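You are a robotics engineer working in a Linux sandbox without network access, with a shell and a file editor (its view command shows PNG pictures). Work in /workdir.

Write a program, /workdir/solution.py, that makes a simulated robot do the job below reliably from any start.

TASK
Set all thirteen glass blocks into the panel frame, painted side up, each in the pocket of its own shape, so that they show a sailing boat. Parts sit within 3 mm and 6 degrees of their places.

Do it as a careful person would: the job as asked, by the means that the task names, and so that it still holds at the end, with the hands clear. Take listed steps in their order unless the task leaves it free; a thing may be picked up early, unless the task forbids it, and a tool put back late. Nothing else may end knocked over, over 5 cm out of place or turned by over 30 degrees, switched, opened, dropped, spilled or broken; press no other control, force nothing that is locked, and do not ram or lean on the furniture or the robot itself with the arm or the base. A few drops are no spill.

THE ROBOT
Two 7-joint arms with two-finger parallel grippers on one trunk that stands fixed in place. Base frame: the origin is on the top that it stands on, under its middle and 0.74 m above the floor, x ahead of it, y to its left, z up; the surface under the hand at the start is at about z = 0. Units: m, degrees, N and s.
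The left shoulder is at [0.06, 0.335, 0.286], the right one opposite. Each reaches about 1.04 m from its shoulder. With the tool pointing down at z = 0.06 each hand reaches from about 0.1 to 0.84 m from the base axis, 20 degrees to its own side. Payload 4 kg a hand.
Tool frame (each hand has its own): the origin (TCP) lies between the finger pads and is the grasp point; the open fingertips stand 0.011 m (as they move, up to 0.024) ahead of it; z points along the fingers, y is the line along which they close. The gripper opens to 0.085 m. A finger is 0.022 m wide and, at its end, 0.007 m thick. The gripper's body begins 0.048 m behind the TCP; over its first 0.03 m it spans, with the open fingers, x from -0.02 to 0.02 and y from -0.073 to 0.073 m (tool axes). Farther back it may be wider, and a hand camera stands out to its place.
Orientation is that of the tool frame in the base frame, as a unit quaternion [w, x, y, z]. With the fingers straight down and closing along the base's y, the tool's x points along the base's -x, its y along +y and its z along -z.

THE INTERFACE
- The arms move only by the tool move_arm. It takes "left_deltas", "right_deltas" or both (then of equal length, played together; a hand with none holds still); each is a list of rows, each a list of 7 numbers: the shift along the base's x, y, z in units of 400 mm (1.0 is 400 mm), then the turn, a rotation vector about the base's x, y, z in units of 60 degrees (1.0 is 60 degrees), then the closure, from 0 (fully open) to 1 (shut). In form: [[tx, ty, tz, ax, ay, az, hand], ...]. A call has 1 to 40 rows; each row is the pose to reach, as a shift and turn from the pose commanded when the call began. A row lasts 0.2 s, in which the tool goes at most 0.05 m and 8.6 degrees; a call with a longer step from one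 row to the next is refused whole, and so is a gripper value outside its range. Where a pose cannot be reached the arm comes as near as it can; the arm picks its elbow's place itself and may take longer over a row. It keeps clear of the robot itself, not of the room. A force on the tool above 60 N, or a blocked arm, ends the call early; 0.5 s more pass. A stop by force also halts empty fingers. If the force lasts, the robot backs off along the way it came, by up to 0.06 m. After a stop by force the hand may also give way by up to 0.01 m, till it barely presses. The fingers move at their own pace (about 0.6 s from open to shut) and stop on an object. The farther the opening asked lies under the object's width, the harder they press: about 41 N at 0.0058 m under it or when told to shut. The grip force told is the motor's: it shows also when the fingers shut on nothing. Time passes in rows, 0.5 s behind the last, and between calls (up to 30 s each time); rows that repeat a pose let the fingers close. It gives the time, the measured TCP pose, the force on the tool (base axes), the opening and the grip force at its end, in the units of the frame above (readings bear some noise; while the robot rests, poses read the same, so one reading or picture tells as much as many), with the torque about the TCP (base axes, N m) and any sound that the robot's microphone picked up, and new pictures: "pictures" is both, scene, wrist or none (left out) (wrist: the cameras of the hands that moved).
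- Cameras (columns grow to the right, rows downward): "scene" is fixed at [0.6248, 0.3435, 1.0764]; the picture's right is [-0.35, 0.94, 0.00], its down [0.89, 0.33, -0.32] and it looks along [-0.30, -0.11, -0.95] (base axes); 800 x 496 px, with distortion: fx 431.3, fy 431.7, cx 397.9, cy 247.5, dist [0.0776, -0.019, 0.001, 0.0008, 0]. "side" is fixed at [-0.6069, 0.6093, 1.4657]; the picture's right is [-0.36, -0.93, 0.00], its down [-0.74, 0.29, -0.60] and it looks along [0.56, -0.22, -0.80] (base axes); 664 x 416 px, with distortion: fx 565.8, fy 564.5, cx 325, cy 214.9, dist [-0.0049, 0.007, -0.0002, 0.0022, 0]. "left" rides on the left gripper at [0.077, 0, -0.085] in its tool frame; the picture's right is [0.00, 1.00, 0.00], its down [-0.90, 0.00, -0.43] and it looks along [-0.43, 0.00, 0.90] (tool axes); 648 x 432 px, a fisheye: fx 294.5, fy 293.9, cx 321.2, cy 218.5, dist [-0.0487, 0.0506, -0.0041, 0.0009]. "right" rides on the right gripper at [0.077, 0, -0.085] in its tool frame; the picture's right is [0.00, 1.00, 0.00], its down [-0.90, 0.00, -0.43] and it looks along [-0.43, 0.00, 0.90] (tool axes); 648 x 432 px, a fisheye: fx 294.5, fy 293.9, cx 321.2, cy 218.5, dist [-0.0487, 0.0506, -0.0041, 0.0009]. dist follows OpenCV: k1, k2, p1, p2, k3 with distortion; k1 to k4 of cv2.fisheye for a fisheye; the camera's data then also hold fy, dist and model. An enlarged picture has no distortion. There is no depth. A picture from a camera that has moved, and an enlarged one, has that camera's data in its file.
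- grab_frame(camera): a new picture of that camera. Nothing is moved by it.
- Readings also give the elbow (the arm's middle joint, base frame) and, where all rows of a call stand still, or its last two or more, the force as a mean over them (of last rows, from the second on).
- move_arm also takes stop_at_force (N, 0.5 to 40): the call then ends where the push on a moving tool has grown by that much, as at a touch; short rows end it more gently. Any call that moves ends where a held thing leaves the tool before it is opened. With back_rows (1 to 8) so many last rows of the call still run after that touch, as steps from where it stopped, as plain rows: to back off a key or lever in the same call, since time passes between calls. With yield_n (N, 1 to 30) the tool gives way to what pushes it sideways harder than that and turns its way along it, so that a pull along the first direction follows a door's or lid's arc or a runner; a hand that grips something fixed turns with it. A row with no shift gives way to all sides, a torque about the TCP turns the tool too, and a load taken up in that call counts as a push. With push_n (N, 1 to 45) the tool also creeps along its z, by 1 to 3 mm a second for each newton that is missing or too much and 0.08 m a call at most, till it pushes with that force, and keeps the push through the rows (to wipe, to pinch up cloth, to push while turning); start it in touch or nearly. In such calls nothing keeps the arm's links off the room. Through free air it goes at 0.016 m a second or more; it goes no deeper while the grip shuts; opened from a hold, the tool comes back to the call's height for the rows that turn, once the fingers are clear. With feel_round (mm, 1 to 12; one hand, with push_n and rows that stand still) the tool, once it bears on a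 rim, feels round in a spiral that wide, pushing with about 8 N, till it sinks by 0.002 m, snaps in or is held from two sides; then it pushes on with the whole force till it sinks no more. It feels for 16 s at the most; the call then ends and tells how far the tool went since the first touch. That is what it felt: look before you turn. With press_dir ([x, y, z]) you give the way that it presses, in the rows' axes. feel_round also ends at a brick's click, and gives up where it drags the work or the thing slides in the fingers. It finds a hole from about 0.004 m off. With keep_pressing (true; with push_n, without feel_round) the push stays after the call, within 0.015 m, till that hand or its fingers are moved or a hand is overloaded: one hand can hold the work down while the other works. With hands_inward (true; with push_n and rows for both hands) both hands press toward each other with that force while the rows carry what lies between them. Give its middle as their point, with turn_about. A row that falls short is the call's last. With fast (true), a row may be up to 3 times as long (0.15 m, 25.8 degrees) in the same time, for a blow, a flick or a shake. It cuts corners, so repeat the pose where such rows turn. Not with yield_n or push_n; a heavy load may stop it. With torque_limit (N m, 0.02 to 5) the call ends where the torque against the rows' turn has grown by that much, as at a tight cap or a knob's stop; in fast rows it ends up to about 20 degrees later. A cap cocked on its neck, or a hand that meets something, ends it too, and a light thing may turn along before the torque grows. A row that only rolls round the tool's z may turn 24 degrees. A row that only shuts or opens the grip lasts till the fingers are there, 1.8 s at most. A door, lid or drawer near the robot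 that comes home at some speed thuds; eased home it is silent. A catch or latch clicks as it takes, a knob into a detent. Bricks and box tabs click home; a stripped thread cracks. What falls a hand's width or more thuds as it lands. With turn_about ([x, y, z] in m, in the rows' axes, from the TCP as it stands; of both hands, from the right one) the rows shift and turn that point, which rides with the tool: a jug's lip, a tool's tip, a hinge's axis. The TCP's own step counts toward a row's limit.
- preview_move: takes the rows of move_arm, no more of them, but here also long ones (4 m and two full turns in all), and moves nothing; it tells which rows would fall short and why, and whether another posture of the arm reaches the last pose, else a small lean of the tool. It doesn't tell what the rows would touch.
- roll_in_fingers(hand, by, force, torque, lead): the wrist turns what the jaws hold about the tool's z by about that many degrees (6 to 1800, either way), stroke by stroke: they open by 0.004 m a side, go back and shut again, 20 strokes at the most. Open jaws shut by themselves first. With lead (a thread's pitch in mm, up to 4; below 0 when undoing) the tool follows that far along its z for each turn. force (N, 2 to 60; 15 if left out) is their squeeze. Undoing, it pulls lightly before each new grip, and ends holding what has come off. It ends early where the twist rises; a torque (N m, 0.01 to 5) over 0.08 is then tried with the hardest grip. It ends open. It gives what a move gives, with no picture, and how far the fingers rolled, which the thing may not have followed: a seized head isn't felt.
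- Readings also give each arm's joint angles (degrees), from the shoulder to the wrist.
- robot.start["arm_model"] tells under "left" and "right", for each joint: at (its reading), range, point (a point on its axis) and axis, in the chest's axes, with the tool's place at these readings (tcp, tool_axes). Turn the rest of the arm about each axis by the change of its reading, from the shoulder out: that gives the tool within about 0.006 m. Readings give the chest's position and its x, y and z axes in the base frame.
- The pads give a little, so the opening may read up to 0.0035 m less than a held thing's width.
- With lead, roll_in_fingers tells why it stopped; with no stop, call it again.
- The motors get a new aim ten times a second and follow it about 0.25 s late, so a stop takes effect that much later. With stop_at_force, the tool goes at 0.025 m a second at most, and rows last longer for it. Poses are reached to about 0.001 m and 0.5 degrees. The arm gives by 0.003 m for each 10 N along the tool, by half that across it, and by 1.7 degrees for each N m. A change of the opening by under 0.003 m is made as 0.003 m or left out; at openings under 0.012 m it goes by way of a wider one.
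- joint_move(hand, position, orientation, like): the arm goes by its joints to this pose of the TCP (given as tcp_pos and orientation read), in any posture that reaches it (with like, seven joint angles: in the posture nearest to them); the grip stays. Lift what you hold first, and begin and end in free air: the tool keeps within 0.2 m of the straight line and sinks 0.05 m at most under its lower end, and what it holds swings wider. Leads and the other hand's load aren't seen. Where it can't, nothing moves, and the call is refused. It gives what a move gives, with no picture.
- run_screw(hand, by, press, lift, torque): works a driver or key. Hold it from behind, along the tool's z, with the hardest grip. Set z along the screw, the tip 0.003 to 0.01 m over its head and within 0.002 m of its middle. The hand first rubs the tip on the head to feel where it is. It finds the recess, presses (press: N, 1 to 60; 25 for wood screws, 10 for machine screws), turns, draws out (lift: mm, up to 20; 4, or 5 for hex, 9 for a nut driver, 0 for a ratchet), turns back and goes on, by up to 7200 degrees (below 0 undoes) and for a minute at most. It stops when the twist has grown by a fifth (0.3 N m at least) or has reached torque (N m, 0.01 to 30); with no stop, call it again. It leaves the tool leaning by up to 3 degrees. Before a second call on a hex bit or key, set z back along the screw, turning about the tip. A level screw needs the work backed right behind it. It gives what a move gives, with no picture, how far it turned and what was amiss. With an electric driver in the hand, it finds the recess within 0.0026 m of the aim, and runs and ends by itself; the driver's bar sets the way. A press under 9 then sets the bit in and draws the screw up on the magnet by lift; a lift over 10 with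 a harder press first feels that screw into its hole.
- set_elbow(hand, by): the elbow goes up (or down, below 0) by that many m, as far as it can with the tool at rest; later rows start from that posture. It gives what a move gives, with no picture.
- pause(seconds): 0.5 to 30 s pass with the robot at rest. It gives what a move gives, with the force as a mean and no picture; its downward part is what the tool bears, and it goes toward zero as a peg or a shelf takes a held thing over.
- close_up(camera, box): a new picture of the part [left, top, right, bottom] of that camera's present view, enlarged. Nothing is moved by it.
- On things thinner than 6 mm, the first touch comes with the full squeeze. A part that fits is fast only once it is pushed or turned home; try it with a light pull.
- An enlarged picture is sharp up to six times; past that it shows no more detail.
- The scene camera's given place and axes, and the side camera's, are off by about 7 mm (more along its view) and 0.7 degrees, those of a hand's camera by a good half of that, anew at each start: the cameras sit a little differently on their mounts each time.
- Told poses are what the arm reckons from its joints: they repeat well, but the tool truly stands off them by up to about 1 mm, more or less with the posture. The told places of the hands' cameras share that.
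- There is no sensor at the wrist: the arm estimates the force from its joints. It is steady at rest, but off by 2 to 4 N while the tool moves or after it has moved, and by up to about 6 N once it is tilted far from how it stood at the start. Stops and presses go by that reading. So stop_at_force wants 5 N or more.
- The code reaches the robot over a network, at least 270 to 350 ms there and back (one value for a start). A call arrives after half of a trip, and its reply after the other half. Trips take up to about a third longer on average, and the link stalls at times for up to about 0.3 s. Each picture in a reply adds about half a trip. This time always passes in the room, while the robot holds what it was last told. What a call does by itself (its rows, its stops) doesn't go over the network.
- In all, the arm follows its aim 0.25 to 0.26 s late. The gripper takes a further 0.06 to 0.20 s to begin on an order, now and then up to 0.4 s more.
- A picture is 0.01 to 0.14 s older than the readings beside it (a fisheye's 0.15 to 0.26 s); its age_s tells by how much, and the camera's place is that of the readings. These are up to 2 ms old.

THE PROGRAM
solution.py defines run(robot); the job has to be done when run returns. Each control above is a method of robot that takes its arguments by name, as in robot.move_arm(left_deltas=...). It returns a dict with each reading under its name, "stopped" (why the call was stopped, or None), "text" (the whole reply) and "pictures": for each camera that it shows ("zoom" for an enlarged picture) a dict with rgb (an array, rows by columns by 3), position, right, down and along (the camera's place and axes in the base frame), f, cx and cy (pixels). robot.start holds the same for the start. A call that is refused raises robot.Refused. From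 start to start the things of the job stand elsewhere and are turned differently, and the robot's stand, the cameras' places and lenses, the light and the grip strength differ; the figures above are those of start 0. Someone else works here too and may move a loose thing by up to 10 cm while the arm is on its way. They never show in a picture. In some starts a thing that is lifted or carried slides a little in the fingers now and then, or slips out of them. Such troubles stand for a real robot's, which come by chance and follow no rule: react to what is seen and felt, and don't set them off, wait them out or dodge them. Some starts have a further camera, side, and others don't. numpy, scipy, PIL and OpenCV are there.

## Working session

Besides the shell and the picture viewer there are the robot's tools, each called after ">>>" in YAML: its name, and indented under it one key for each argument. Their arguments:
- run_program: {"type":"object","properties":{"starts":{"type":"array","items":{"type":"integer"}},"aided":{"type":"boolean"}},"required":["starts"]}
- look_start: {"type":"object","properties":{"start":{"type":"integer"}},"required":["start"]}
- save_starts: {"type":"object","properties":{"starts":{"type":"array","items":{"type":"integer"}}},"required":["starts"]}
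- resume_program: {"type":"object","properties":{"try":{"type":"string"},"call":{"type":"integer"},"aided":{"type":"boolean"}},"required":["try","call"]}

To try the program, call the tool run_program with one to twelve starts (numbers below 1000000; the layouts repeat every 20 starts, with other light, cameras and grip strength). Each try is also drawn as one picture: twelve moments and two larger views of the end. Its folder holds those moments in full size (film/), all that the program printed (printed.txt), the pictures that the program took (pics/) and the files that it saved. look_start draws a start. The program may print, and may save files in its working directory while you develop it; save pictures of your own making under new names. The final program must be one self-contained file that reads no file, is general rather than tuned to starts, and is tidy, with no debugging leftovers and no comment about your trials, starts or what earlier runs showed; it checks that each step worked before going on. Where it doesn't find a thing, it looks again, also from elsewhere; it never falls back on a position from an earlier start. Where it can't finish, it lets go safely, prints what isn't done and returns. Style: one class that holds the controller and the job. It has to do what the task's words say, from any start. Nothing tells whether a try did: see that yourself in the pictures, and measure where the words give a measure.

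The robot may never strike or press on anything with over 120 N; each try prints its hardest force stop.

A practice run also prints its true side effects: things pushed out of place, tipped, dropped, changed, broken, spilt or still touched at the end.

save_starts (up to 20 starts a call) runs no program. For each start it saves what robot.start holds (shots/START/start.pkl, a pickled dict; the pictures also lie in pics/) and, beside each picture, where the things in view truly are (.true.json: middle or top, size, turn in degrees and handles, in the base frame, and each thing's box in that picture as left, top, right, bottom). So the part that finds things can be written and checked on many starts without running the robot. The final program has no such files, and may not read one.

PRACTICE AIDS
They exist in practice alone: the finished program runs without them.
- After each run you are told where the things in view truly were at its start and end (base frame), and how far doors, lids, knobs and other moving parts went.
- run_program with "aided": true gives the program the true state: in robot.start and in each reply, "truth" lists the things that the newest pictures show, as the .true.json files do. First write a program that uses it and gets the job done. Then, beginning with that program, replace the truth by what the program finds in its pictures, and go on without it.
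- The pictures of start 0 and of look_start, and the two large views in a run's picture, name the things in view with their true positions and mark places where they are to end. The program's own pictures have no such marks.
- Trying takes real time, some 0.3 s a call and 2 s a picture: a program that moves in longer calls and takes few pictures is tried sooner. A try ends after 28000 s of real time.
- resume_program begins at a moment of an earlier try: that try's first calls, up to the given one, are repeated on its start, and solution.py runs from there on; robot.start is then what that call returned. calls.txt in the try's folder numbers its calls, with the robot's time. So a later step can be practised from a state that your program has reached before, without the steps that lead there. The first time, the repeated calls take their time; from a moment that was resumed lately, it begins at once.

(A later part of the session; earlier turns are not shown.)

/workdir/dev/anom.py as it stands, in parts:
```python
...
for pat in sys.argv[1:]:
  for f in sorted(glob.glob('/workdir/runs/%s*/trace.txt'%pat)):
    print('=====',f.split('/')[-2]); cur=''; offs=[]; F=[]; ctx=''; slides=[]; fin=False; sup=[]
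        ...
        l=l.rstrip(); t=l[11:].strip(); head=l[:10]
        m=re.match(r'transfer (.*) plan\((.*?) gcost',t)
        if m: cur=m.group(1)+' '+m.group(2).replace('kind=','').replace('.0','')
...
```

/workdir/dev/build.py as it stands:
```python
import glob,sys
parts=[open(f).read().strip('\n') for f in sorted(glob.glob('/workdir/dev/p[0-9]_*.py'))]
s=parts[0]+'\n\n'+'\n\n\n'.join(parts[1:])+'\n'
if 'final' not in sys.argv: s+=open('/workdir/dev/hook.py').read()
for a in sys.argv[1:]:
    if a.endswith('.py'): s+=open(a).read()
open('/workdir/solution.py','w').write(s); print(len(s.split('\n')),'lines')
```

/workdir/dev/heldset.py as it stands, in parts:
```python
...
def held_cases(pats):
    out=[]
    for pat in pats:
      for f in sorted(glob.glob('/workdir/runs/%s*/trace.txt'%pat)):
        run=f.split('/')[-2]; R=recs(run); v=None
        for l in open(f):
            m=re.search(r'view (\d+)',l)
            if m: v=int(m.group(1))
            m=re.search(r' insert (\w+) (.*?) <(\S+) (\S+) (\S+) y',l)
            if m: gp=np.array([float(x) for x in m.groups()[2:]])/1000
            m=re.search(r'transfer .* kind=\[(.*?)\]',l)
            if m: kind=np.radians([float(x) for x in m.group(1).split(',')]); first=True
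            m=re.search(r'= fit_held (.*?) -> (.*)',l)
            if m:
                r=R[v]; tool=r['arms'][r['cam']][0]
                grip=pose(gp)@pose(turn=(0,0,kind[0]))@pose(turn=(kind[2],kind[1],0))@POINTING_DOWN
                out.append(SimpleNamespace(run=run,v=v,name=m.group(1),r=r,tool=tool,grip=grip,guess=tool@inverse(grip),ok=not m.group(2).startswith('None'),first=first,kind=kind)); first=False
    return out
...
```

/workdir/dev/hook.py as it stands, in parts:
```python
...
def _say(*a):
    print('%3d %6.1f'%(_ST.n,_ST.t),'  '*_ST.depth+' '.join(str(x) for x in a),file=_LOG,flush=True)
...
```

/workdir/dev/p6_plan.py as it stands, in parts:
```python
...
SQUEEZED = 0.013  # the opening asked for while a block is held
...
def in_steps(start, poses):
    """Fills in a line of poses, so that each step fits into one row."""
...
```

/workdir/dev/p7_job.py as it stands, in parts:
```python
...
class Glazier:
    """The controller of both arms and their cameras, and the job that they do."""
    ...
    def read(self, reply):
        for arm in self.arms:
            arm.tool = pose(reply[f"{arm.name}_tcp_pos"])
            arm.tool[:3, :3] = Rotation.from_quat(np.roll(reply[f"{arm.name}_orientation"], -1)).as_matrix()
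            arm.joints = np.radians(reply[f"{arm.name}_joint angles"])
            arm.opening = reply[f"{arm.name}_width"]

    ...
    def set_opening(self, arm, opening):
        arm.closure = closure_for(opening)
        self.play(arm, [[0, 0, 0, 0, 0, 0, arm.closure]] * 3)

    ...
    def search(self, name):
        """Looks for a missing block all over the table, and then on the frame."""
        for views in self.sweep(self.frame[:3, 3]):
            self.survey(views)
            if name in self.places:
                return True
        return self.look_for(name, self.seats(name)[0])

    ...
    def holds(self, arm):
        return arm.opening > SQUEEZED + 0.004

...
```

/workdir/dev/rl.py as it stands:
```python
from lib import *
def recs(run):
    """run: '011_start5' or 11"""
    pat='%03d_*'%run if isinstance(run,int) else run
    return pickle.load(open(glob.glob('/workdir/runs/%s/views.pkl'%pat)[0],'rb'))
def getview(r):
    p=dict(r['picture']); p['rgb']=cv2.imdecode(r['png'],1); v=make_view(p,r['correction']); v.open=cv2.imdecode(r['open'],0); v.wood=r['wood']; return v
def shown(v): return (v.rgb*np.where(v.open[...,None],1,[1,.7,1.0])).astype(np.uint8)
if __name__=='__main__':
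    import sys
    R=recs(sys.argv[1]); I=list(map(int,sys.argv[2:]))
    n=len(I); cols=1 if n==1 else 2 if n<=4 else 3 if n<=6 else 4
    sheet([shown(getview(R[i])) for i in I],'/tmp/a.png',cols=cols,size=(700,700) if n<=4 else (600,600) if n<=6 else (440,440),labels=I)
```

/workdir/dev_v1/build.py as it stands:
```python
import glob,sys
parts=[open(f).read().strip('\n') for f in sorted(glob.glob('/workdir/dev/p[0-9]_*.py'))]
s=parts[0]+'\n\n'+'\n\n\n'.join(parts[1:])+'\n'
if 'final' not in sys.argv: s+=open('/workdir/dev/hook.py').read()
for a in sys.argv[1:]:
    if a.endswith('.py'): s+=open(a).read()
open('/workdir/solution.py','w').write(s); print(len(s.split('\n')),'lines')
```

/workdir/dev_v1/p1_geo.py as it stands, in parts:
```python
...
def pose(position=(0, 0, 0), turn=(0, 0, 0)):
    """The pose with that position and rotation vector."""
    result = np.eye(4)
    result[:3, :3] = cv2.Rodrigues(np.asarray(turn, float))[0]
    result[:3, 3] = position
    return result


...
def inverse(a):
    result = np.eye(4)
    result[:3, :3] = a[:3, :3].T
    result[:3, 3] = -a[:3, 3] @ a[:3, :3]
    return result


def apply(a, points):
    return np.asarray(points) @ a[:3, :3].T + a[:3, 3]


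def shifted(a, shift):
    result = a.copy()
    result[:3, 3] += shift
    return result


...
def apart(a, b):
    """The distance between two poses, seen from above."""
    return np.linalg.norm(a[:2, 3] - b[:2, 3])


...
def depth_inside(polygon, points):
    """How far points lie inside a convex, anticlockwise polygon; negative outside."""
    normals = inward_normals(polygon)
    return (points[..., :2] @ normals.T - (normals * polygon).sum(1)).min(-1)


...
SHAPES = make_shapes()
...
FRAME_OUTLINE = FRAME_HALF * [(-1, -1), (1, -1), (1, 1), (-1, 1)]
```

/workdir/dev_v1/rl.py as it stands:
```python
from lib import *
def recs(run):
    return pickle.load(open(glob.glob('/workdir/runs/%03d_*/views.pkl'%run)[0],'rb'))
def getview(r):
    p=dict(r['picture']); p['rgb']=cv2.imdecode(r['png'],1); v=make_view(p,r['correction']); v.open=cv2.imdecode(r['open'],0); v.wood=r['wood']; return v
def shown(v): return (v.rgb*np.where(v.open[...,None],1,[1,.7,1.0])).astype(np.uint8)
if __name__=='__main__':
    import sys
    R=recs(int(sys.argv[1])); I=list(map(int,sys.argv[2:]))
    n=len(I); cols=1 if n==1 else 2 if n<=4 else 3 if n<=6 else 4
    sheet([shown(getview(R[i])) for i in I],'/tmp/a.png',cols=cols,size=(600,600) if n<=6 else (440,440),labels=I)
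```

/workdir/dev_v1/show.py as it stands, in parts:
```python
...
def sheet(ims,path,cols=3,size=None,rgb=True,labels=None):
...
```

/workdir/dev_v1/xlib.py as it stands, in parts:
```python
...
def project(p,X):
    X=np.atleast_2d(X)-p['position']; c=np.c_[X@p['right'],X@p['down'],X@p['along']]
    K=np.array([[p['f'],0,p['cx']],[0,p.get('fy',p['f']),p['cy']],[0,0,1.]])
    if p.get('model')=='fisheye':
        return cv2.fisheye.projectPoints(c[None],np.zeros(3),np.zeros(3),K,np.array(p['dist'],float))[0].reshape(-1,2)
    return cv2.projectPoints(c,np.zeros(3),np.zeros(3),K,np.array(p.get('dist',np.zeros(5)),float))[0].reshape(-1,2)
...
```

```bash
cd /workdir/dev; python3 - <<'EOF'
from rl import *
R=recs('013_start34'); print(R[30]['truth'][:2] if isinstance(R[30]['truth'],list) else list(R[30]['truth'].items())[:2])
EOF
cat > x_drop.py <<'EOF'

_mv=Glazier.move; _dropped={}; _rng=np.random.default_rng(int(abs(hash(str(np.round(_tm.time())))))%1000)
def _move(self,arm,poses,opening=None,feeling=False):
    n=len(self.seated)
    if len(poses)>15 and self.holds(arm) and n>=3 and _dropped.get(n,0)<1 and apart(poses[-1],self.frame)<.13 and apart(poses[0],self.frame)>.14:
        _dropped[n]=_dropped.get(n,0)+1
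        steps=in_steps(arm.tool,poses); fine=[shifted(a,(b[:3,3]-a[:3,3])*t) for a,b in zip(steps,steps[1:]) for t in (0,.25,.5,.75)]
        d=[depth_inside(FRAME_OUTLINE,apply(inverse(self.frame),p[:3,3])) for p in fine]
        want=_rng.uniform(-.012,.02) if _rng.random()<.7 else _rng.uniform(.02,.05)
        k=next((i for i,x in enumerate(d) if x>want),len(d)-1)
        _say('DROP at depth %.0f'%(d[k]*1000))
        _mv(self,arm,steps[:k//4+1]+[fine[k]]); self.set_opening(arm,arm.opening+.004); self.set_opening(arm,SQUEEZED)
        return False
    return _mv(self,arm,poses,opening,feeling)
Glazier.move=_move
EOF
python3 build.py x_drop.py
```

```text
[{'name': 'panel frame', 'centre': [0.432, 0.446, 0.008], 'size': [0.226, 0.214, 0.015], 'yaw': 55.0, 'tilt': 0, 'foot_top_z': [0.0, 0.015]}, {'name': 'blue glass block', 'centre': [0.457, 0.346, 0.018], 'size': [0.059, 0.029, 0.022], 'yaw': 55.0, 'tilt': 0, 'foot_top_z': [0.007, 0.029]}]
1650 lines
```

>>> run_program:
  starts: [40,42,48,49]
  aided: true

```text
start 40: the program ran to its end; ended at 1322 s after 590 calls; force stops 0; side effects: none; picture: runs/014_start40/film.png
truly, at the start (base frame, m): panel frame middle [0.417, 0.171, 0.008], turned -134.0 degrees; blue glass block middle [0.477, -0.067, 0.011], turned 86.0 degrees; teal glass block middle [0.352, 0.38, 0.011], turned 7.0 degrees; blue glass block middle [0.268, 0.073, 0.011], turned 65.0 degrees; teal glass block middle [0.546, 0.482, 0.011], turned -129.0 degrees; red glass block middle [0.67, 0.065, 0.011], turned -114.0 degrees; green glass block middle [0.146, 0.202, 0.011], turned 149.0 degrees; blue glass block middle [0.553, 0.035, 0.011], turned -4.0 degrees; white glass block middle [0.35, -0.163, 0.011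], turned -129.0 degrees; orange glass block middle [0.508, 0.59, 0.011], turned -12.0 degrees; blue glass block middle [0.373, -0.021, 0.011], turned 70.0 degrees; blue glass block middle [0.161, -0.008, 0.011], turned 154.0 degrees; cream glass block middle [0.743, 0.275, 0.011], turned -58.0 degrees; yellow glass block middle [0.562, 0.35, 0.011], turned 105.0 degrees
truly, at the end (base frame, m): panel frame middle [0.417, 0.171, 0.008], turned -134.0 degrees; blue glass block middle [0.409, 0.274, 0.018], turned -134.0 degrees; teal glass block middle [0.363, 0.227, 0.018], turned -134.0 degrees; blue glass block middle [0.314, 0.177, 0.018], turned -134.0 degrees; teal glass block middle [0.446, 0.249, 0.018], turned -134.0 degrees; red glass block middle [0.567, 0.097, 0.011], turned -134.0 degrees; green glass block middle [0.343, 0.144, 0.018], turned -133.0 degrees; blue glass block middle [0.483, 0.213, 0.018], turned -134.0 degrees; white glass block middle [0.45, 0.18, 0.018], turned -134.0 degrees; orange glass block middle [0.408, 0.136, 0.018], turned -134.0 degrees; blue glass block middle [0.363, 0.018, 0.022], turned 148.0 degrees; blue glass block middle [0.515, 0.168, 0.018], turned -134.0 degrees; cream glass block middle [0.623, 0.151, 0.011], turned -153.0 degrees; yellow glass block middle [0.43, 0.08, 0.018], turned 46.0 degrees
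The left sky block slipped out of the fingers.
The white block slipped out of the fingers.
The orange block slipped out of the fingers.
The right sky block slipped out of the fingers.
The cream block slipped out of the fingers.
The aqua block slipped out of the fingers.
The red block slipped out of the fingers.
Not done: these blocks are not in their pockets: right sky, cream, red.
calls 590 views 201 robot time 1322 real 1069 cpu 114

start 42: the program ran to its end; ended at 1530 s after 662 calls; force stops 0; side effects: none; picture: runs/014_start42/film.png
truly, at the start (base frame, m): panel frame middle [0.32, -0.015, 0.008], turned -89.0 degrees; blue glass block middle [0.463, -0.191, 0.011], turned -67.0 degrees; teal glass block middle [0.025, 0.243, 0.011], turned -8.0 degrees; blue glass block middle [0.357, -0.251, 0.011], turned 2.0 degrees; teal glass block middle [0.393, 0.25, 0.011], turned 82.0 degrees; red glass block middle [0.572, 0.069, 0.011], turned 83.0 degrees; green glass block middle [0.536, -0.33, 0.011], turned -78.0 degrees; blue glass block middle [0.275, 0.305, 0.011], turned -18.0 degrees; white glass block middle [0.181, -0.266, 0.011], turned -112.0 degrees; orange glass block middle [0.216, 0.187, 0.011], turned -52.0 degrees; blue glass block middle [0.16, -0.144, 0.011], turned -117.0 degrees; blue glass block middle [0.485, -0.071, 0.011], turned -159.0 degrees; cream glass block middle [0.117, 0.085, 0.011], turned 93.0 degrees; yellow glass block middle [0.497, 0.261, 0.011], turned 142.0 degrees
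truly, at the end (base frame, m): panel frame middle [0.32, -0.015, 0.008], turned -89.0 degrees; blue glass block middle [0.241, 0.053, 0.018], turned -89.0 degrees; teal glass block middle [0.243, -0.014, 0.018], turned -89.0 degrees; blue glass block middle [0.244, -0.083, 0.018], turned -89.0 degrees; teal glass block middle [0.302, 0.072, 0.031], turned -88.0 degrees; red glass block middle [0.286, -0.013, 0.018], turned -89.0 degrees; green glass block middle [0.288, -0.087, 0.018], turned -89.0 degrees; blue glass block middle [0.338, 0.061, 0.018], turned -89.0 degrees; white glass block middle [0.237, -0.216, 0.011], turned 99.0 degrees; orange glass block middle [0.339, -0.046, 0.018], turned -89.0 degrees; blue glass block middle [0.216, -0.149, 0.023], turned -117.0 degrees; blue glass block middle [0.392, 0.053, 0.018], turned -89.0 degrees; cream glass block middle [0.279, 0.058, 0.023], turned -114.0 degrees; yellow glass block middle [0.395, -0.07, 0.018], turned 91.0 degrees
The left sky block slipped out of the fingers.
The white block slipped out of the fingers.
The right sky block slipped out of the fingers.
The cream block slipped out of the fingers.
The aqua block slipped out of the fingers.
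The green block slipped out of the fingers.
Not done: these blocks are not in their pockets: white, right sky, cream, aqua.
calls 661 views 216 robot time 1529 real 1200 cpu 132

start 48: the program ran to its end; ended at 1338 s after 532 calls; force stops 0; side effects: none; picture: runs/014_start48/film.png
truly, at the start (base frame, m): panel frame middle [0.323, -0.126, 0.008], turned -91.0 degrees; blue glass block middle [0.59, -0.084, 0.011], turned 72.0 degrees; teal glass block middle [0.171, 0.098, 0.011], turned -49.0 degrees; blue glass block middle [0.249, -0.302, 0.011], turned -81.0 degrees; teal glass block middle [0.17, -0.048, 0.011], turned -109.0 degrees; red glass block middle [0.396, 0.081, 0.011], turned 152.0 degrees; green glass block middle [0.118, -0.219, 0.011], turned 139.0 degrees; blue glass block middle [0.529, -0.205, 0.011], turned -115.0 degrees; white glass block middle [0.484, -0.323, 0.011], turned 113.0 degrees; orange glass block middle [0.323, 0.184, 0.011], turned -159.0 degrees; blue glass block middle [0.251, -0.393, 0.011], turned 74.0 degrees; blue glass block middle [0.34, -0.33, 0.011], turned -4.0 degrees; cream glass block middle [0.222, 0.226, 0.011], turned 25.0 degrees; yellow glass block middle [0.461, 0.193, 0.011], turned 20.0 degrees
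truly, at the end (base frame, m): panel frame middle [0.323, -0.126, 0.008], turned -91.0 degrees; blue glass block middle [0.245, -0.056, 0.018], turned -91.0 degrees; teal glass block middle [0.245, -0.122, 0.018], turned -91.0 degrees; blue glass block middle [0.244, -0.192, 0.018], turned -91.0 degrees; teal glass block middle [0.29, -0.05, 0.018], turned -91.0 degrees; red glass block middle [0.289, -0.124, 0.018], turned -91.0 degrees; green glass block middle [0.288, -0.197, 0.018], turned -91.0 degrees; blue glass block middle [0.342, -0.051, 0.018], turned -91.0 degrees; white glass block middle [0.484, -0.323, 0.011], turned 113.0 degrees; orange glass block middle [0.341, -0.159, 0.018], turned -91.0 degrees; blue glass block middle [0.339, -0.202, 0.018], turned -91.0 degrees; blue glass block middle [0.397, -0.061, 0.018], turned -91.0 degrees; cream glass block middle [0.342, -0.105, 0.025], turned -46.0 degrees; yellow glass block middle [0.394, -0.184, 0.018], turned 89.0 degrees
The left sky block slipped out of the fingers.
The orange block slipped out of the fingers.
The right sky block slipped out of the fingers.
The pale blue block slipped out of the fingers.
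The cream block slipped out of the fingers.
The aqua block slipped out of the fingers.
The red block slipped out of the fingers.
The green block slipped out of the fingers.
Not done: these blocks are not in their pockets: white, cream.
calls 532 views 153 robot time 1338 real 1108 cpu 182

start 49: the program ran to its end; ended at 1727 s after 719 calls; force stops 0; side effects: none; picture: runs/014_start49/film.png
truly, at the start (base frame, m): panel frame middle [0.375, 0.29, 0.008], turned -135.0 degrees; blue glass block middle [0.184, 0.188, 0.011], turned -64.0 degrees; teal glass block middle [0.604, 0.463, 0.011], turned 70.0 degrees; blue glass block middle [0.274, 0.423, 0.011], turned -154.0 degrees; teal glass block middle [0.615, 0.15, 0.011], turned -52.0 degrees; red glass block middle [0.648, 0.21, 0.011], turned 124.0 degrees; green glass block middle [0.206, 0.091, 0.011], turned 147.0 degrees; blue glass block middle [0.525, 0.397, 0.011], turned 36.0 degrees; white glass block middle [0.366, -0.073, 0.011], turned 13.0 degrees; orange glass block middle [0.604, 0.312, 0.011], turned -90.0 degrees; blue glass block middle [0.527, 0.091, 0.011], turned -39.0 degrees; blue glass block middle [0.291, 0.138, 0.011], turned -16.0 degrees; cream glass block middle [0.517, 0.199, 0.011], turned 95.0 degrees; yellow glass block middle [0.473, 0.524, 0.011], turned 176.0 degrees
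truly, at the end (base frame, m): panel frame middle [0.375, 0.285, 0.008], turned -135.0 degrees; blue glass block middle [0.368, 0.39, 0.018], turned -135.0 degrees; teal glass block middle [0.321, 0.342, 0.018], turned -135.0 degrees; blue glass block middle [0.273, 0.294, 0.018], turned -135.0 degrees; teal glass block middle [0.404, 0.363, 0.018], turned -135.0 degrees; red glass block middle [0.519, 0.224, 0.016], turned -135.0 degrees; green glass block middle [0.3, 0.26, 0.018], turned -135.0 degrees; blue glass block middle [0.441, 0.326, 0.018], turned -135.0 degrees; white glass block middle [0.366, -0.073, 0.011], turned 13.0 degrees; orange glass block middle [0.475, 0.292, 0.023], turned 135.0 degrees; blue glass block middle [0.334, 0.22, 0.018], turned -135.0 degrees; blue glass block middle [0.303, 0.143, 0.019], turned -37.0 degrees; cream glass block middle [0.437, 0.245, 0.018], turned -135.0 degrees; yellow glass block middle [0.386, 0.193, 0.018], turned -135.0 degrees
The left sky block slipped out of the fingers.
The orange block slipped out of the fingers.
The right sky block slipped out of the fingers.
The pale blue block slipped out of the fingers.
The yellow block slipped out of the fingers.
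The aqua block slipped out of the fingers.
The aqua block slipped out of the fingers.
The red block slipped out of the fingers.
Not done: these blocks are not in their pockets: white, orange, pale blue, red.
calls 719 views 252 robot time 1727 real 1321 cpu 142
```

```bash
cd /workdir/dev; cat > drops.py <<'EOF'
from rl import *
import sys,re
TORD=['navy','teal','blue','aqua','red','green','left sky','white','orange','right sky','pale blue','cream','yellow']
def tmatch(tr,name):
    b=SHAPES[name].body; sz=np.ptp(b,axis=0)
    c=[t for t in tr if 'block' in t['name']]
    if len(c)==13: return c[TORD.index(name)]
    c=[t for t in c if abs(t['size'][0]-sz[0])<.0012 and abs(t['size'][1]-sz[1])<.0012]
    return c[0] if c else None
if __name__=='__main__':
  for f in sorted(glob.glob('/workdir/runs/%s*/trace.txt'%sys.argv[1])):
    run=f.split('/')[-2]; R=recs(run); print('==',run); L=open(f).read().split('\n'); name=None
    for i,l in enumerate(L):
        m=re.search(r'transfer (.*) plan',l)
        if m: name=m.group(1)
        if 'DROP' in l or 'left the tool' in l:
            v=next(int(re.search(r'view (\d+)',x).group(1)) for x in L[i:] if re.search(r'view (\d+)',x))
            t=tmatch(R[v]['truth'],name)
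            j=next((j for j in range(i,len(L)) if '= look_for' in L[j]),len(L)-1)
            notes=[x[11:].strip() for x in L[i:j] if 'note '+name in x]
            nv=sum(' view ' in x for x in L[i:j])
            print(l[:4],name,l[11:].strip()[:18],'view',v,nv,'| true',t and (t['centre'],t['yaw'],'tilt',t['tilt'],t['foot_top_z']),'|',notes[-1:] )
EOF
python3 drops.py 014
```

```text
== 014_start40
 85  left sky DROP at depth 4 view 22 1 | true ([0.512, 0.078, 0.011], -44.0, 'tilt', 0, [0.0, 0.022]) | ['note left sky <509.1 80.6 22.1 y-44.5 t0.0>']
112  white DROP at depth 22 view 27 1 | true ([0.415, 0.055, 0.026], -132.0, 'tilt', 0, [0.015, 0.037]) | ['note white <412.2 52.1 37.0 y-132.7 t1.5>']
139  orange DROP at depth 15 view 32 1 | true ([0.452, 0.308, 0.021], -134.0, 'tilt', 36, [-0.001, 0.043]) | ['note orange <459.9 314.1 25.8 y-134.4 t36.7>']
166  right sky DROP at depth -10 view 37 3 | true ([0.363, 0.018, 0.022], 148.0, 'tilt', 90, [0.0, 0.045]) | []
198  cream DROP at depth 11 view 44 3 | true ([0.623, 0.151, 0.011], -153.0, 'tilt', 90, [-0.013, 0.034]) | []
228  aqua DROP at depth 25 view 51 2 | true ([0.445, 0.249, 0.018], -134.0, 'tilt', 0, [0.007, 0.029]) | ['note aqua <446.4 253.4 23.8 y-133.6 t0.1>  (array([ 0.06, -2.1 , -5.33]), array([0.01, 0.1 , 0.8 ]))']
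268  red DROP at depth 16 view 59 1 | true ([0.567, 0.097, 0.011], -134.0, 'tilt', 180, [0.0, 0.022]) | ['note red <568.8 99.3 23.4 y45.7 t0.3>']
== 014_start42
 89  left sky DROP at depth 18 view 24 1 | true ([0.336, 0.066, 0.022], -86.0, 'tilt', 12, [0.006, 0.038]) | ['note left sky <336.3 66.0 32.7 y-86.2 t12.7>  (array([-1.75, -0.17,  3.57]), array([ 0.62, 12.69,  2.73]))']
119  white DROP at depth 4 view 29 1 | true ([0.237, -0.216, 0.011], 99.0, 'tilt', 180, [0.0, 0.022]) | ['note white <220.9 -195.6 44.9 y-72.1 t29.1>']
228  right sky DROP at depth -2 view 58 3 | true ([0.216, -0.149, 0.023], -117.0, 'tilt', 90, [0.0, 0.046]) | []
262  cream DROP at depth 47 view 65 3 | true ([0.285, 0.057, 0.023], -134.0, 'tilt', 83, [0.001, 0.045]) | []
297  aqua DROP at depth 31 view 72 1 | true ([0.301, 0.072, 0.033], -87.0, 'tilt', 40, [0.013, 0.053]) | ['note aqua <294.8 74.1 40.5 y-89.4 t21.1>  (array([-10.91,  10.45,  11.55]), array([20.76, -3.7 , -0.46]))']
330  green DROP at depth 4 view 78 1 | true ([0.305, -0.141, 0.021], -89.0, 'tilt', 25, [0.0, 0.042]) | ['note green <303.2 -150.9 27.0 y-88.7 t23.1>']
== 014_start48
 75  left sky DROP at depth 22 view 20 1 | true ([0.406, -0.099, 0.026], -97.0, 'tilt', 0, [0.015, 0.037]) | ['note left sky <406.8 -95.4 36.8 y-97.2 t2.0>']
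149  orange DROP at depth 31 view 42 1 | true ([0.331, -0.044, 0.04], -109.0, 'tilt', 0, [0.029, 0.051]) | ['note orange <331.9 -40.4 50.8 y-109.3 t0.5>']
199  right sky DROP at depth 12 view 56 1 | true ([0.334, -0.218, 0.026], -108.0, 'tilt', 0, [0.015, 0.037]) | ['note right sky <331.6 -221.1 33.3 y-107.8 t0.3>  (array([16.32, -8.27,  4.32]), array([ -0.23,  -0.06, -16.96]))']
226  pale blue DROP at depth 25 view 61 1 | true ([0.381, -0.21, 0.032], -27.0, 'tilt', 25, [0.006, 0.057]) | ['note pale blue <383.4 -208.0 43.4 y-24.6 t24.6>']
257  cream DROP at depth 46 view 66 1 | true ([0.373, -0.057, 0.04], -68.0, 'tilt', 0, [0.029, 0.051]) | ['note cream <374.0 -59.9 50.7 y-67.9 t2.6>']
293  aqua DROP at depth 30 view 74 1 | true ([0.289, -0.05, 0.022], -91.0, 'tilt', 15, [0.007, 0.037]) | ['note aqua <292.2 -46.1 32.4 y-90.7 t14.3>  (array([0.29, 1.78, 3.29]), array([-14.21,   1.73,   0.11]))']
330  red DROP at depth 35 view 81 1 | true ([0.331, -0.033, 0.04], -131.0, 'tilt', 0, [0.029, 0.051]) | ['note red <331.8 -31.3 50.4 y-131.2 t2.9>']
371  green DROP at depth 6 view 88 3 | true ([0.208, -0.214, 0.025], 180.0, 'tilt', 40, [-0.001, 0.051]) | []
== 014_start49
 79  left sky DROP at depth 17 view 21 1 | true ([0.443, 0.32, 0.022], -135.0, 'tilt', 12, [0.007, 0.038]) | ['note left sky <445.9 327.0 22.5 y-134.4 t0.1>  (array([-0.74,  1.95, -6.29]), array([0.07, 0.1 , 0.99]))']
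122  orange DROP at depth 42 view 31 3 | true ([0.487, 0.291, 0.034], 142.0, 'tilt', 93, [0.007, 0.06]) | []
194  right sky move_arm right 23  view 54 1 | true ([0.528, 0.098, 0.011], -33.0, 'tilt', 0, [0.0, 0.022]) | ['note right sky <531.3 96.7 22.2 y-32.8 t0.2>']
218  pale blue DROP at depth -9 view 59 3 | true ([0.303, 0.143, 0.019], -37.0, 'tilt', 90, [0.0, 0.039]) | []
252  yellow DROP at depth 16 view 66 1 | true ([0.425, 0.368, 0.032], -154.0, 'tilt', 24, [0.009, 0.055]) | ['note yellow <420.4 370.2 40.0 y24.1 t24.8>']
279  aqua DROP at depth 32 view 71 1 | true ([0.391, 0.357, 0.026], -137.0, 'tilt', 0, [0.015, 0.037]) | ['note aqua <394.2 357.1 35.5 y-136.2 t2.5>  (array([14.09, -4.61,  6.4 ]), array([ 1.74,  1.88, -0.84]))']
304  aqua move_arm left 23 [ view 75 1 | true ([0.524, 0.394, 0.011], -151.0, 'tilt', 0, [0.0, 0.022]) | ['note aqua <527.0 393.5 21.3 y-151.0 t0.1>']
329  red DROP at depth -8 view 80 3 | true ([0.519, 0.224, 0.016], -135.0, 'tilt', 90, [0.0, 0.033]) | []
```

```bash
cd /workdir/dev; cat > t_dv.py <<'EOF'
from drops import *
cases=[('014_start40',37,'right sky',3),('014_start40',44,'cream',3),('014_start42',65,'cream',3),('014_start49',31,'orange',3),('014_start49',80,'red',3),('014_start48',88,'green',3),('014_start40',59,'red',2),('014_start42',29,'white',2),('014_start49',59,'pale blue',2)]
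ims=[];lab=[]; RR={}
for run,v,n,k in cases:
    R=RR.setdefault(run,None) or recs(run); RR[run]=R
    t=tmatch(R[v]['truth'],n)
    for i in range(v,v+k):
        view=getview(R[i]); c=np.array(t['centre']); uv=project(view,c); r=view.lens.focus[0]*.06/np.linalg.norm(view.pose[:3,3]-c)
        M=np.array([[150/r,0,150-uv[0]*150/r],[0,150/r,150-uv[1]*150/r]]); ims.append(cv2.warpAffine(view.rgb.astype(np.uint8),M,(300,300),flags=cv2.INTER_CUBIC)); lab.append('%s %d t%d'%(n,i,t['tilt']))
sheet(ims,'/tmp/a.png',cols=6,labels=lab)
EOF
python3 t_dv.py
```

```text
(no output)
```

View /tmp/a.png

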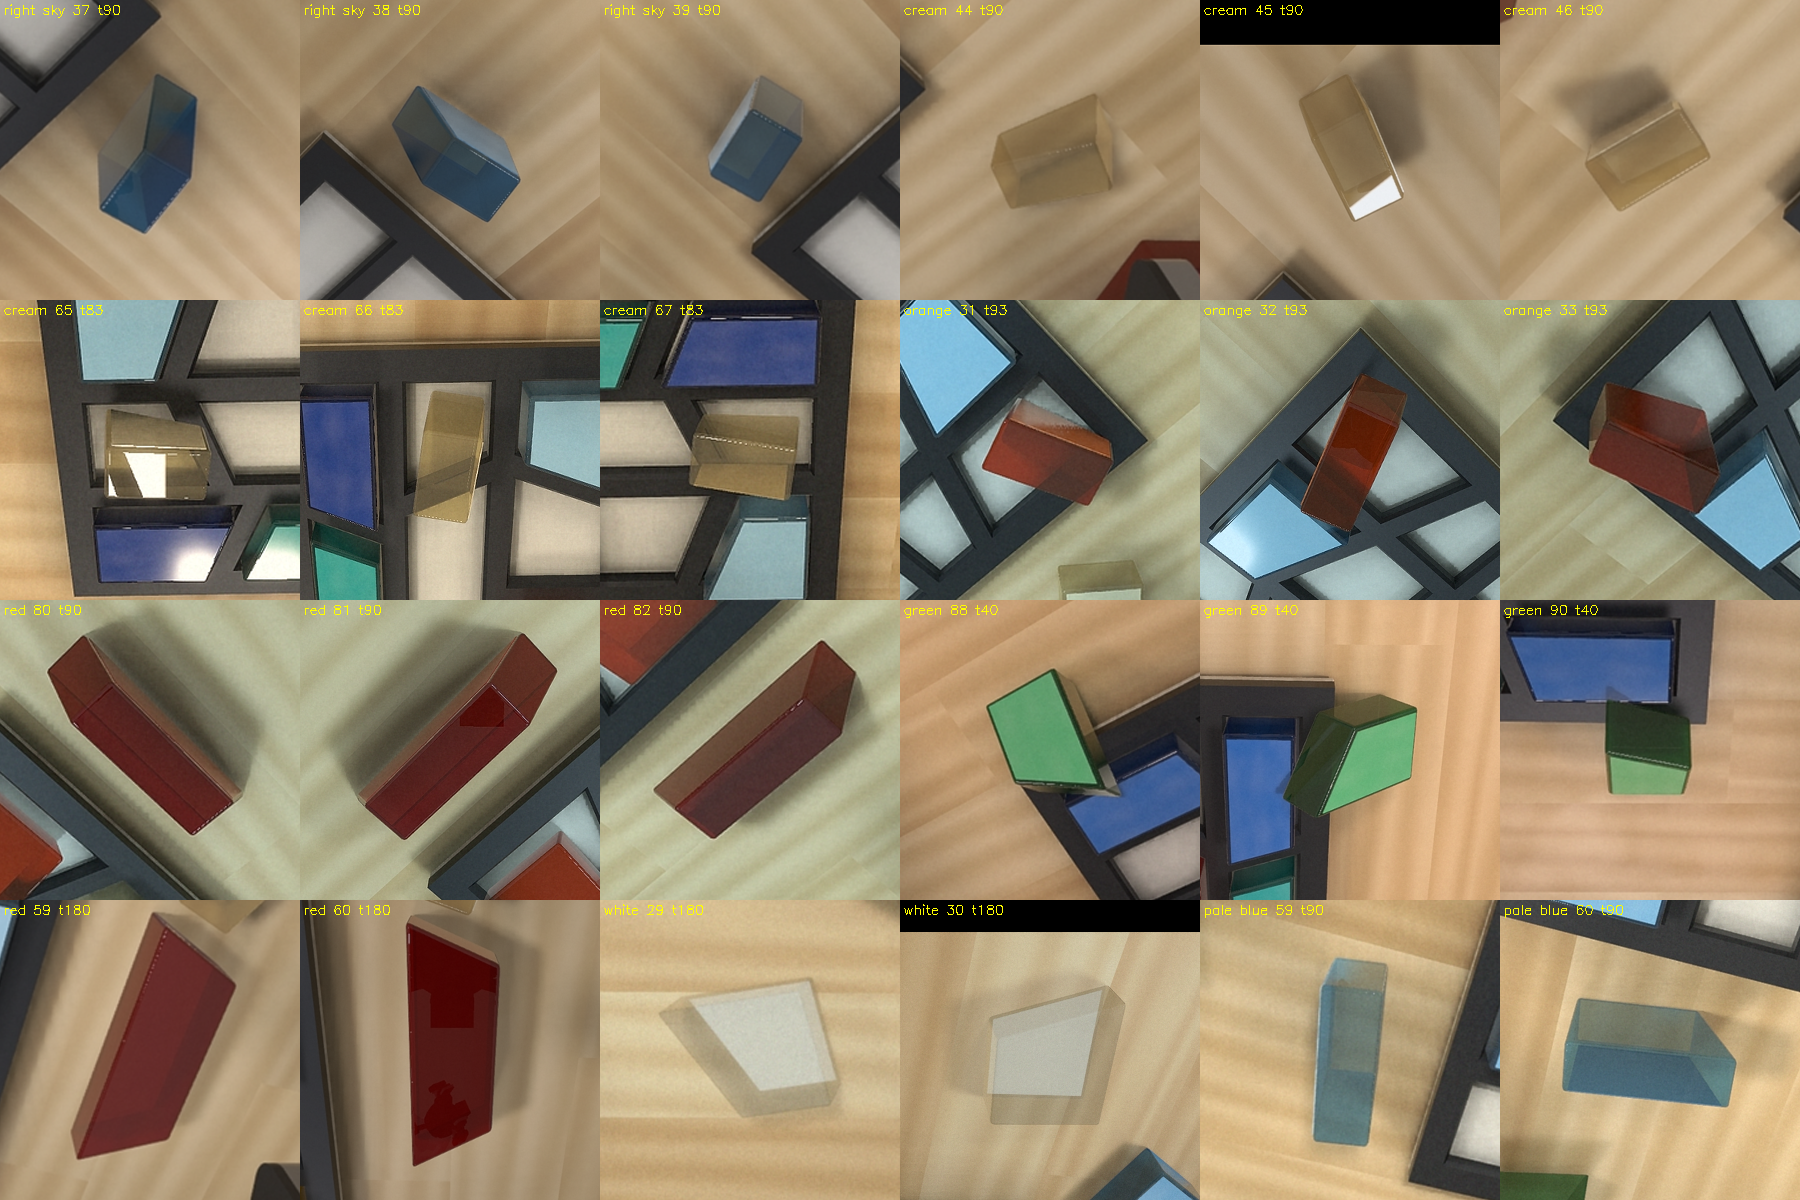

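```bash
cd /workdir/dev; ls; wc -l p*.py; cat build.py; cat p0_head.py p1_geo.py p2_cam.py
```

```text
anom.py
ba.npy
ba.py
build.py
common.py
corr.pkl
drops.py
heldset.py
hook.py
kin0.py
kin1.py
lib.py
p0_head.py
p1_geo.py
p2_cam.py
p3_vis.py
p4_det.py
p5_kin.py
p6_plan.py
p7_job.py
rl.py
show.py
t.py
t_br.py
t_col.py
t_crop.py
t_det.py
t_dv.py
t_exact.py
t_ff.py
t_ff2.py
t_frame.py
t_h3.py
t_held.py
t_held2.py
t_lay.py
t_paint.py
t_plan.py
t_slant.py
t_stuck.py
t_stuck2.py
t_stuck3.py
t_tab.py
t_tab2.py
t_track.py
x_drop.py
x_err.py
x_probe.py
xlib.py
   15 p0_head.py
  164 p1_geo.py
   47 p2_cam.py
  236 p3_vis.py
  114 p4_det.py
  180 p5_kin.py
  204 p6_plan.py
  597 p7_job.py
 1557 total
import glob,sys
parts=[open(f).read().strip('\n') for f in sorted(glob.glob('/workdir/dev/p[0-9]_*.py'))]
s=parts[0]+'\n\n'+'\n\n\n'.join(parts[1:])+'\n'
if 'final' not in sys.argv: s+=open('/workdir/dev/hook.py').read()
for a in sys.argv[1:]:
    if a.endswith('.py'): s+=open(a).read()
open('/workdir/solution.py','w').write(s); print(len(s.split('\n')),'lines')
"""Sets thirteen glass blocks into the pockets of a panel frame.

The cameras are calibrated on the frame itself. Each block is then found, gripped by its two
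parallel sides, measured in the hand over its pocket and lowered into it. A block that no arm
can carry straight to its pocket is first moved to a free place on the table.
Poses are 4 x 4 matrices in the base frame; lengths are metres and angles radians.
"""
import itertools
from types import SimpleNamespace

import cv2
import numpy as np
from scipy.optimize import least_squares, linear_sum_assignment
from scipy.spatial.transform import Rotation

# ----------------------------------------------------------------------------- the parts

FRAME_HALF = np.array([0.113, 0.107])
FRAME_TOP = 0.015
POCKET_FLOOR = 0.007
CHAMFER_WIDTH, CHAMFER_DEPTH = 0.0015, 0.002
BLOCK_HEIGHT, PAINT_THICKNESS = 0.022, 0.0003
SEATED_TOP = POCKET_FLOOR + BLOCK_HEIGHT
# Distances from the middle line of a bar of the frame.
POCKET_INSET, BLOCK_INSET, PAINT_INSET = 0.006, 0.0065, 0.0085
# The bars' middle lines in mm: each row's lower and upper y, the lower and upper x of its
# cross bars, and the blocks between them.
PATTERN = (
    (-99, -57, ((-47, -29), (41, 27)), ("navy", "teal", "blue")),
    (-57, -11, ((-43, -63), (33, 59)), ("aqua", "red", "green")),
    (-11, 47, ((-65, -43), (3, 3), (63, 43)), ("left sky", "white", "orange", "right sky")),
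    (47, 99, ((-43, -25), (9, 9)), ("pale blue", "cream", "yellow")),
)
PATTERN_HALF_WIDTH = 105
# Each paint's brightness, warmth and greenness (see `tones`), less those of the wooden table.
PAINTS = {
    "navy": (-0.62, -1.18, -0.23), "teal": (-0.34, -1.19, 0.35), "blue": (-0.41, -1.31, -0.07),
    "aqua": (-0.08, -0.89, 0.18), "red": (-0.61, 0.64, -0.48), "green": (-0.25, -0.61, 0.39),
    "left sky": (0.10, -0.77, 0.01), "white": (0.32, -0.35, -0.05), "orange": (-0.27, 0.73, -0.11),
    "right sky": (-0.01, -0.93, 0.01), "pale blue": (0.14, -0.68, -0.01), "cream": (0.21, -0.18, 0.0),
    "yellow": (-0.17, 0.82, 0.35),
}


# ----------------------------------------------------------------------------- geometry

def pose(position=(0, 0, 0), turn=(0, 0, 0)):
    """The pose with that position and rotation vector."""
    result = np.eye(4)
    result[:3, :3] = cv2.Rodrigues(np.asarray(turn, float))[0]
    result[:3, 3] = position
    return result


def flat_pose(x, y, z, yaw):
    return pose((x, y, z), (0, 0, yaw))


def inverse(a):
    result = np.eye(4)
    result[:3, :3] = a[:3, :3].T
    result[:3, 3] = -a[:3, 3] @ a[:3, :3]
    return result


def apply(a, points):
    return np.asarray(points) @ a[:3, :3].T + a[:3, 3]


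def shifted(a, shift):
    result = a.copy()
    result[:3, 3] += shift
    return result


def turn_of(a):
    return Rotation.from_matrix(a[..., :3, :3]).as_rotvec()


def twist_of(a):
    """Position and rotation vector of a pose, as six numbers."""
    return np.r_[a[:3, 3], turn_of(a)]


def yaw_of(a):
    return np.arctan2(a[1, 0] - a[0, 1], a[0, 0] + a[1, 1])


def tilt_of(a):
    return np.arccos(np.clip(a[2, 2], -1, 1))


def levelled(a, z):
    return flat_pose(a[0, 3], a[1, 3], z, yaw_of(a))


def raised(a, by):
    return shifted(a, (0, 0, by))


def apart(a, b):
    """The distance between two poses, seen from above."""
    return np.linalg.norm(a[:2, 3] - b[:2, 3])


def is_near(a, b, distance, degrees):
    twist = twist_of(inverse(a) @ b)
    return np.linalg.norm(twist[:3]) < distance and np.linalg.norm(twist[3:]) < np.radians(degrees)


def wrap(angle):
    return (angle + np.pi) % (2 * np.pi) - np.pi


def at_height(points, z):
    return np.column_stack([points, np.full(len(points), z)])


def inward_normals(polygon):
    edges = np.roll(polygon, -1, 0) - polygon
    return np.column_stack([-edges[:, 1], edges[:, 0]]) / np.linalg.norm(edges, axis=1)[:, None]


def inset(polygon, by):
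    """A convex, anticlockwise polygon with every side moved inward."""
    after = inward_normals(polygon)
    before = np.roll(after, 1, 0)
    return polygon + by * (before + after) / (1 + (before * after).sum(1))[:, None]


def depth_inside(polygon, points):
    """How far points lie inside a convex, anticlockwise polygon; negative outside."""
    normals = inward_normals(polygon)
    return (points[..., :2] @ normals.T - (normals * polygon).sum(1)).min(-1)


def outline(polygon, spacing, margin):
    """Points along a polygon's sides, with their inward normals and the numbers of their sides."""
    points, normals, sides = [], [], []
    for side, (a, b, normal) in enumerate(zip(polygon, np.roll(polygon, -1, 0), inward_normals(polygon))):
        length = np.linalg.norm(b - a)
        along = np.linspace(margin, length - margin, max(3, round(length / spacing)))
        points.append(a + along[:, None] / length * (b - a))
        normals.append(np.tile(normal, (len(along), 1)))
        sides.append(np.full(len(along), side))
    return np.vstack(points), np.vstack(normals), np.concatenate(sides)


def prism(polygon, low, high):
    return np.vstack([at_height(polygon, low), at_height(polygon, high)])


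def ring(middle, radius):
    angles = np.radians(np.arange(0, 360, 30))
    return middle + radius * at_height(np.column_stack([np.cos(angles), np.sin(angles)]), 0)


def make_shapes():
    """Each block's outlines. Its own frame lies in the middle of its painted top, x along its row."""
    shapes = {}
    for row, (low, high, bars, names) in enumerate(PATTERN):
        bars = [(-PATTERN_HALF_WIDTH,) * 2, *bars, (PATTERN_HALF_WIDTH,) * 2]
        for name, left, right in zip(names, bars, bars[1:]):
            cell = np.array([(left[0], low), (right[0], low), (right[1], high), (left[1], high)]) / 1000
            body = inset(cell, BLOCK_INSET)
            middle = body.mean(0)
            shapes[name] = SimpleNamespace(
                name=name, row=row, body=body - middle, paint=inset(cell, PAINT_INSET) - middle,
                corners=prism(body - middle, -BLOCK_HEIGHT, 0), width=np.ptp(body[:, 1]),
                radius=np.linalg.norm(body - middle, axis=1).max(), pocket=inset(cell, POCKET_INSET),
                tone=np.array(PAINTS[name]), seat=pose((*middle, SEATED_TOP - FRAME_TOP)),
                symmetries=(0, np.pi) if left[0] == left[1] and right[0] == right[1] else (0,))
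    return shapes


SHAPES = make_shapes()
# The frame's own frame lies in the middle of its top.
FRAME_OUTLINE = FRAME_HALF * [(-1, -1), (1, -1), (1, 1), (-1, 1)]


# ----------------------------------------------------------------------------- cameras

def told_pose(picture):
    result = np.eye(4)
    axes = np.column_stack([picture["right"], picture["down"], picture["along"]])
    result[:3, :3] = Rotation.from_matrix(axes).as_matrix()
    result[:3, 3] = picture["position"]
    return result


def lens_of(picture):
    return SimpleNamespace(
        focus=np.array([picture["f"], picture.get("fy", picture["f"])]),
        centre=np.array([picture["cx"], picture["cy"]]), size=np.array(picture["rgb"].shape[1::-1]),
        dist=np.array(picture.get("dist", np.zeros(5)), float), fisheye=picture.get("model") == "fisheye")


def to_pixels(lens, points):
    """Pixels of points given in the camera's frame."""
    x, y, z = np.moveaxis(points, -1, 0)
    k = lens.dist
    if lens.fisheye:
        radius = np.hypot(x, y) + 1e-12
        angle = np.minimum(np.arctan2(radius, z), 1.5)
        square = angle * angle
        scale = angle * (1 + square * (k[0] + square * (k[1] + square * (k[2] + square * k[3])))) / radius
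        x, y = x * scale, y * scale
    else:
        z = np.maximum(z, 1e-3)
        x, y = x / z, y / z
        if k.any():
            square = np.minimum(x * x + y * y, 2)
            scale = 1 + square * (k[0] + square * (k[1] + square * k[4]))
            x, y = (x * scale + 2 * k[2] * x * y + k[3] * (square + 2 * x * x),
                    y * scale + 2 * k[3] * x * y + k[2] * (square + 2 * y * y))
    return np.stack([x, y], -1) * lens.focus + lens.centre


def project(view, points):
    return to_pixels(view.lens, apply(inverse(view.pose), points))


def sample(image, pixels):
    pixels = np.clip(pixels, -100, 5000).astype(np.float32)
    return cv2.remap(image, pixels[..., 0], pixels[..., 1], cv2.INTER_LINEAR)
```

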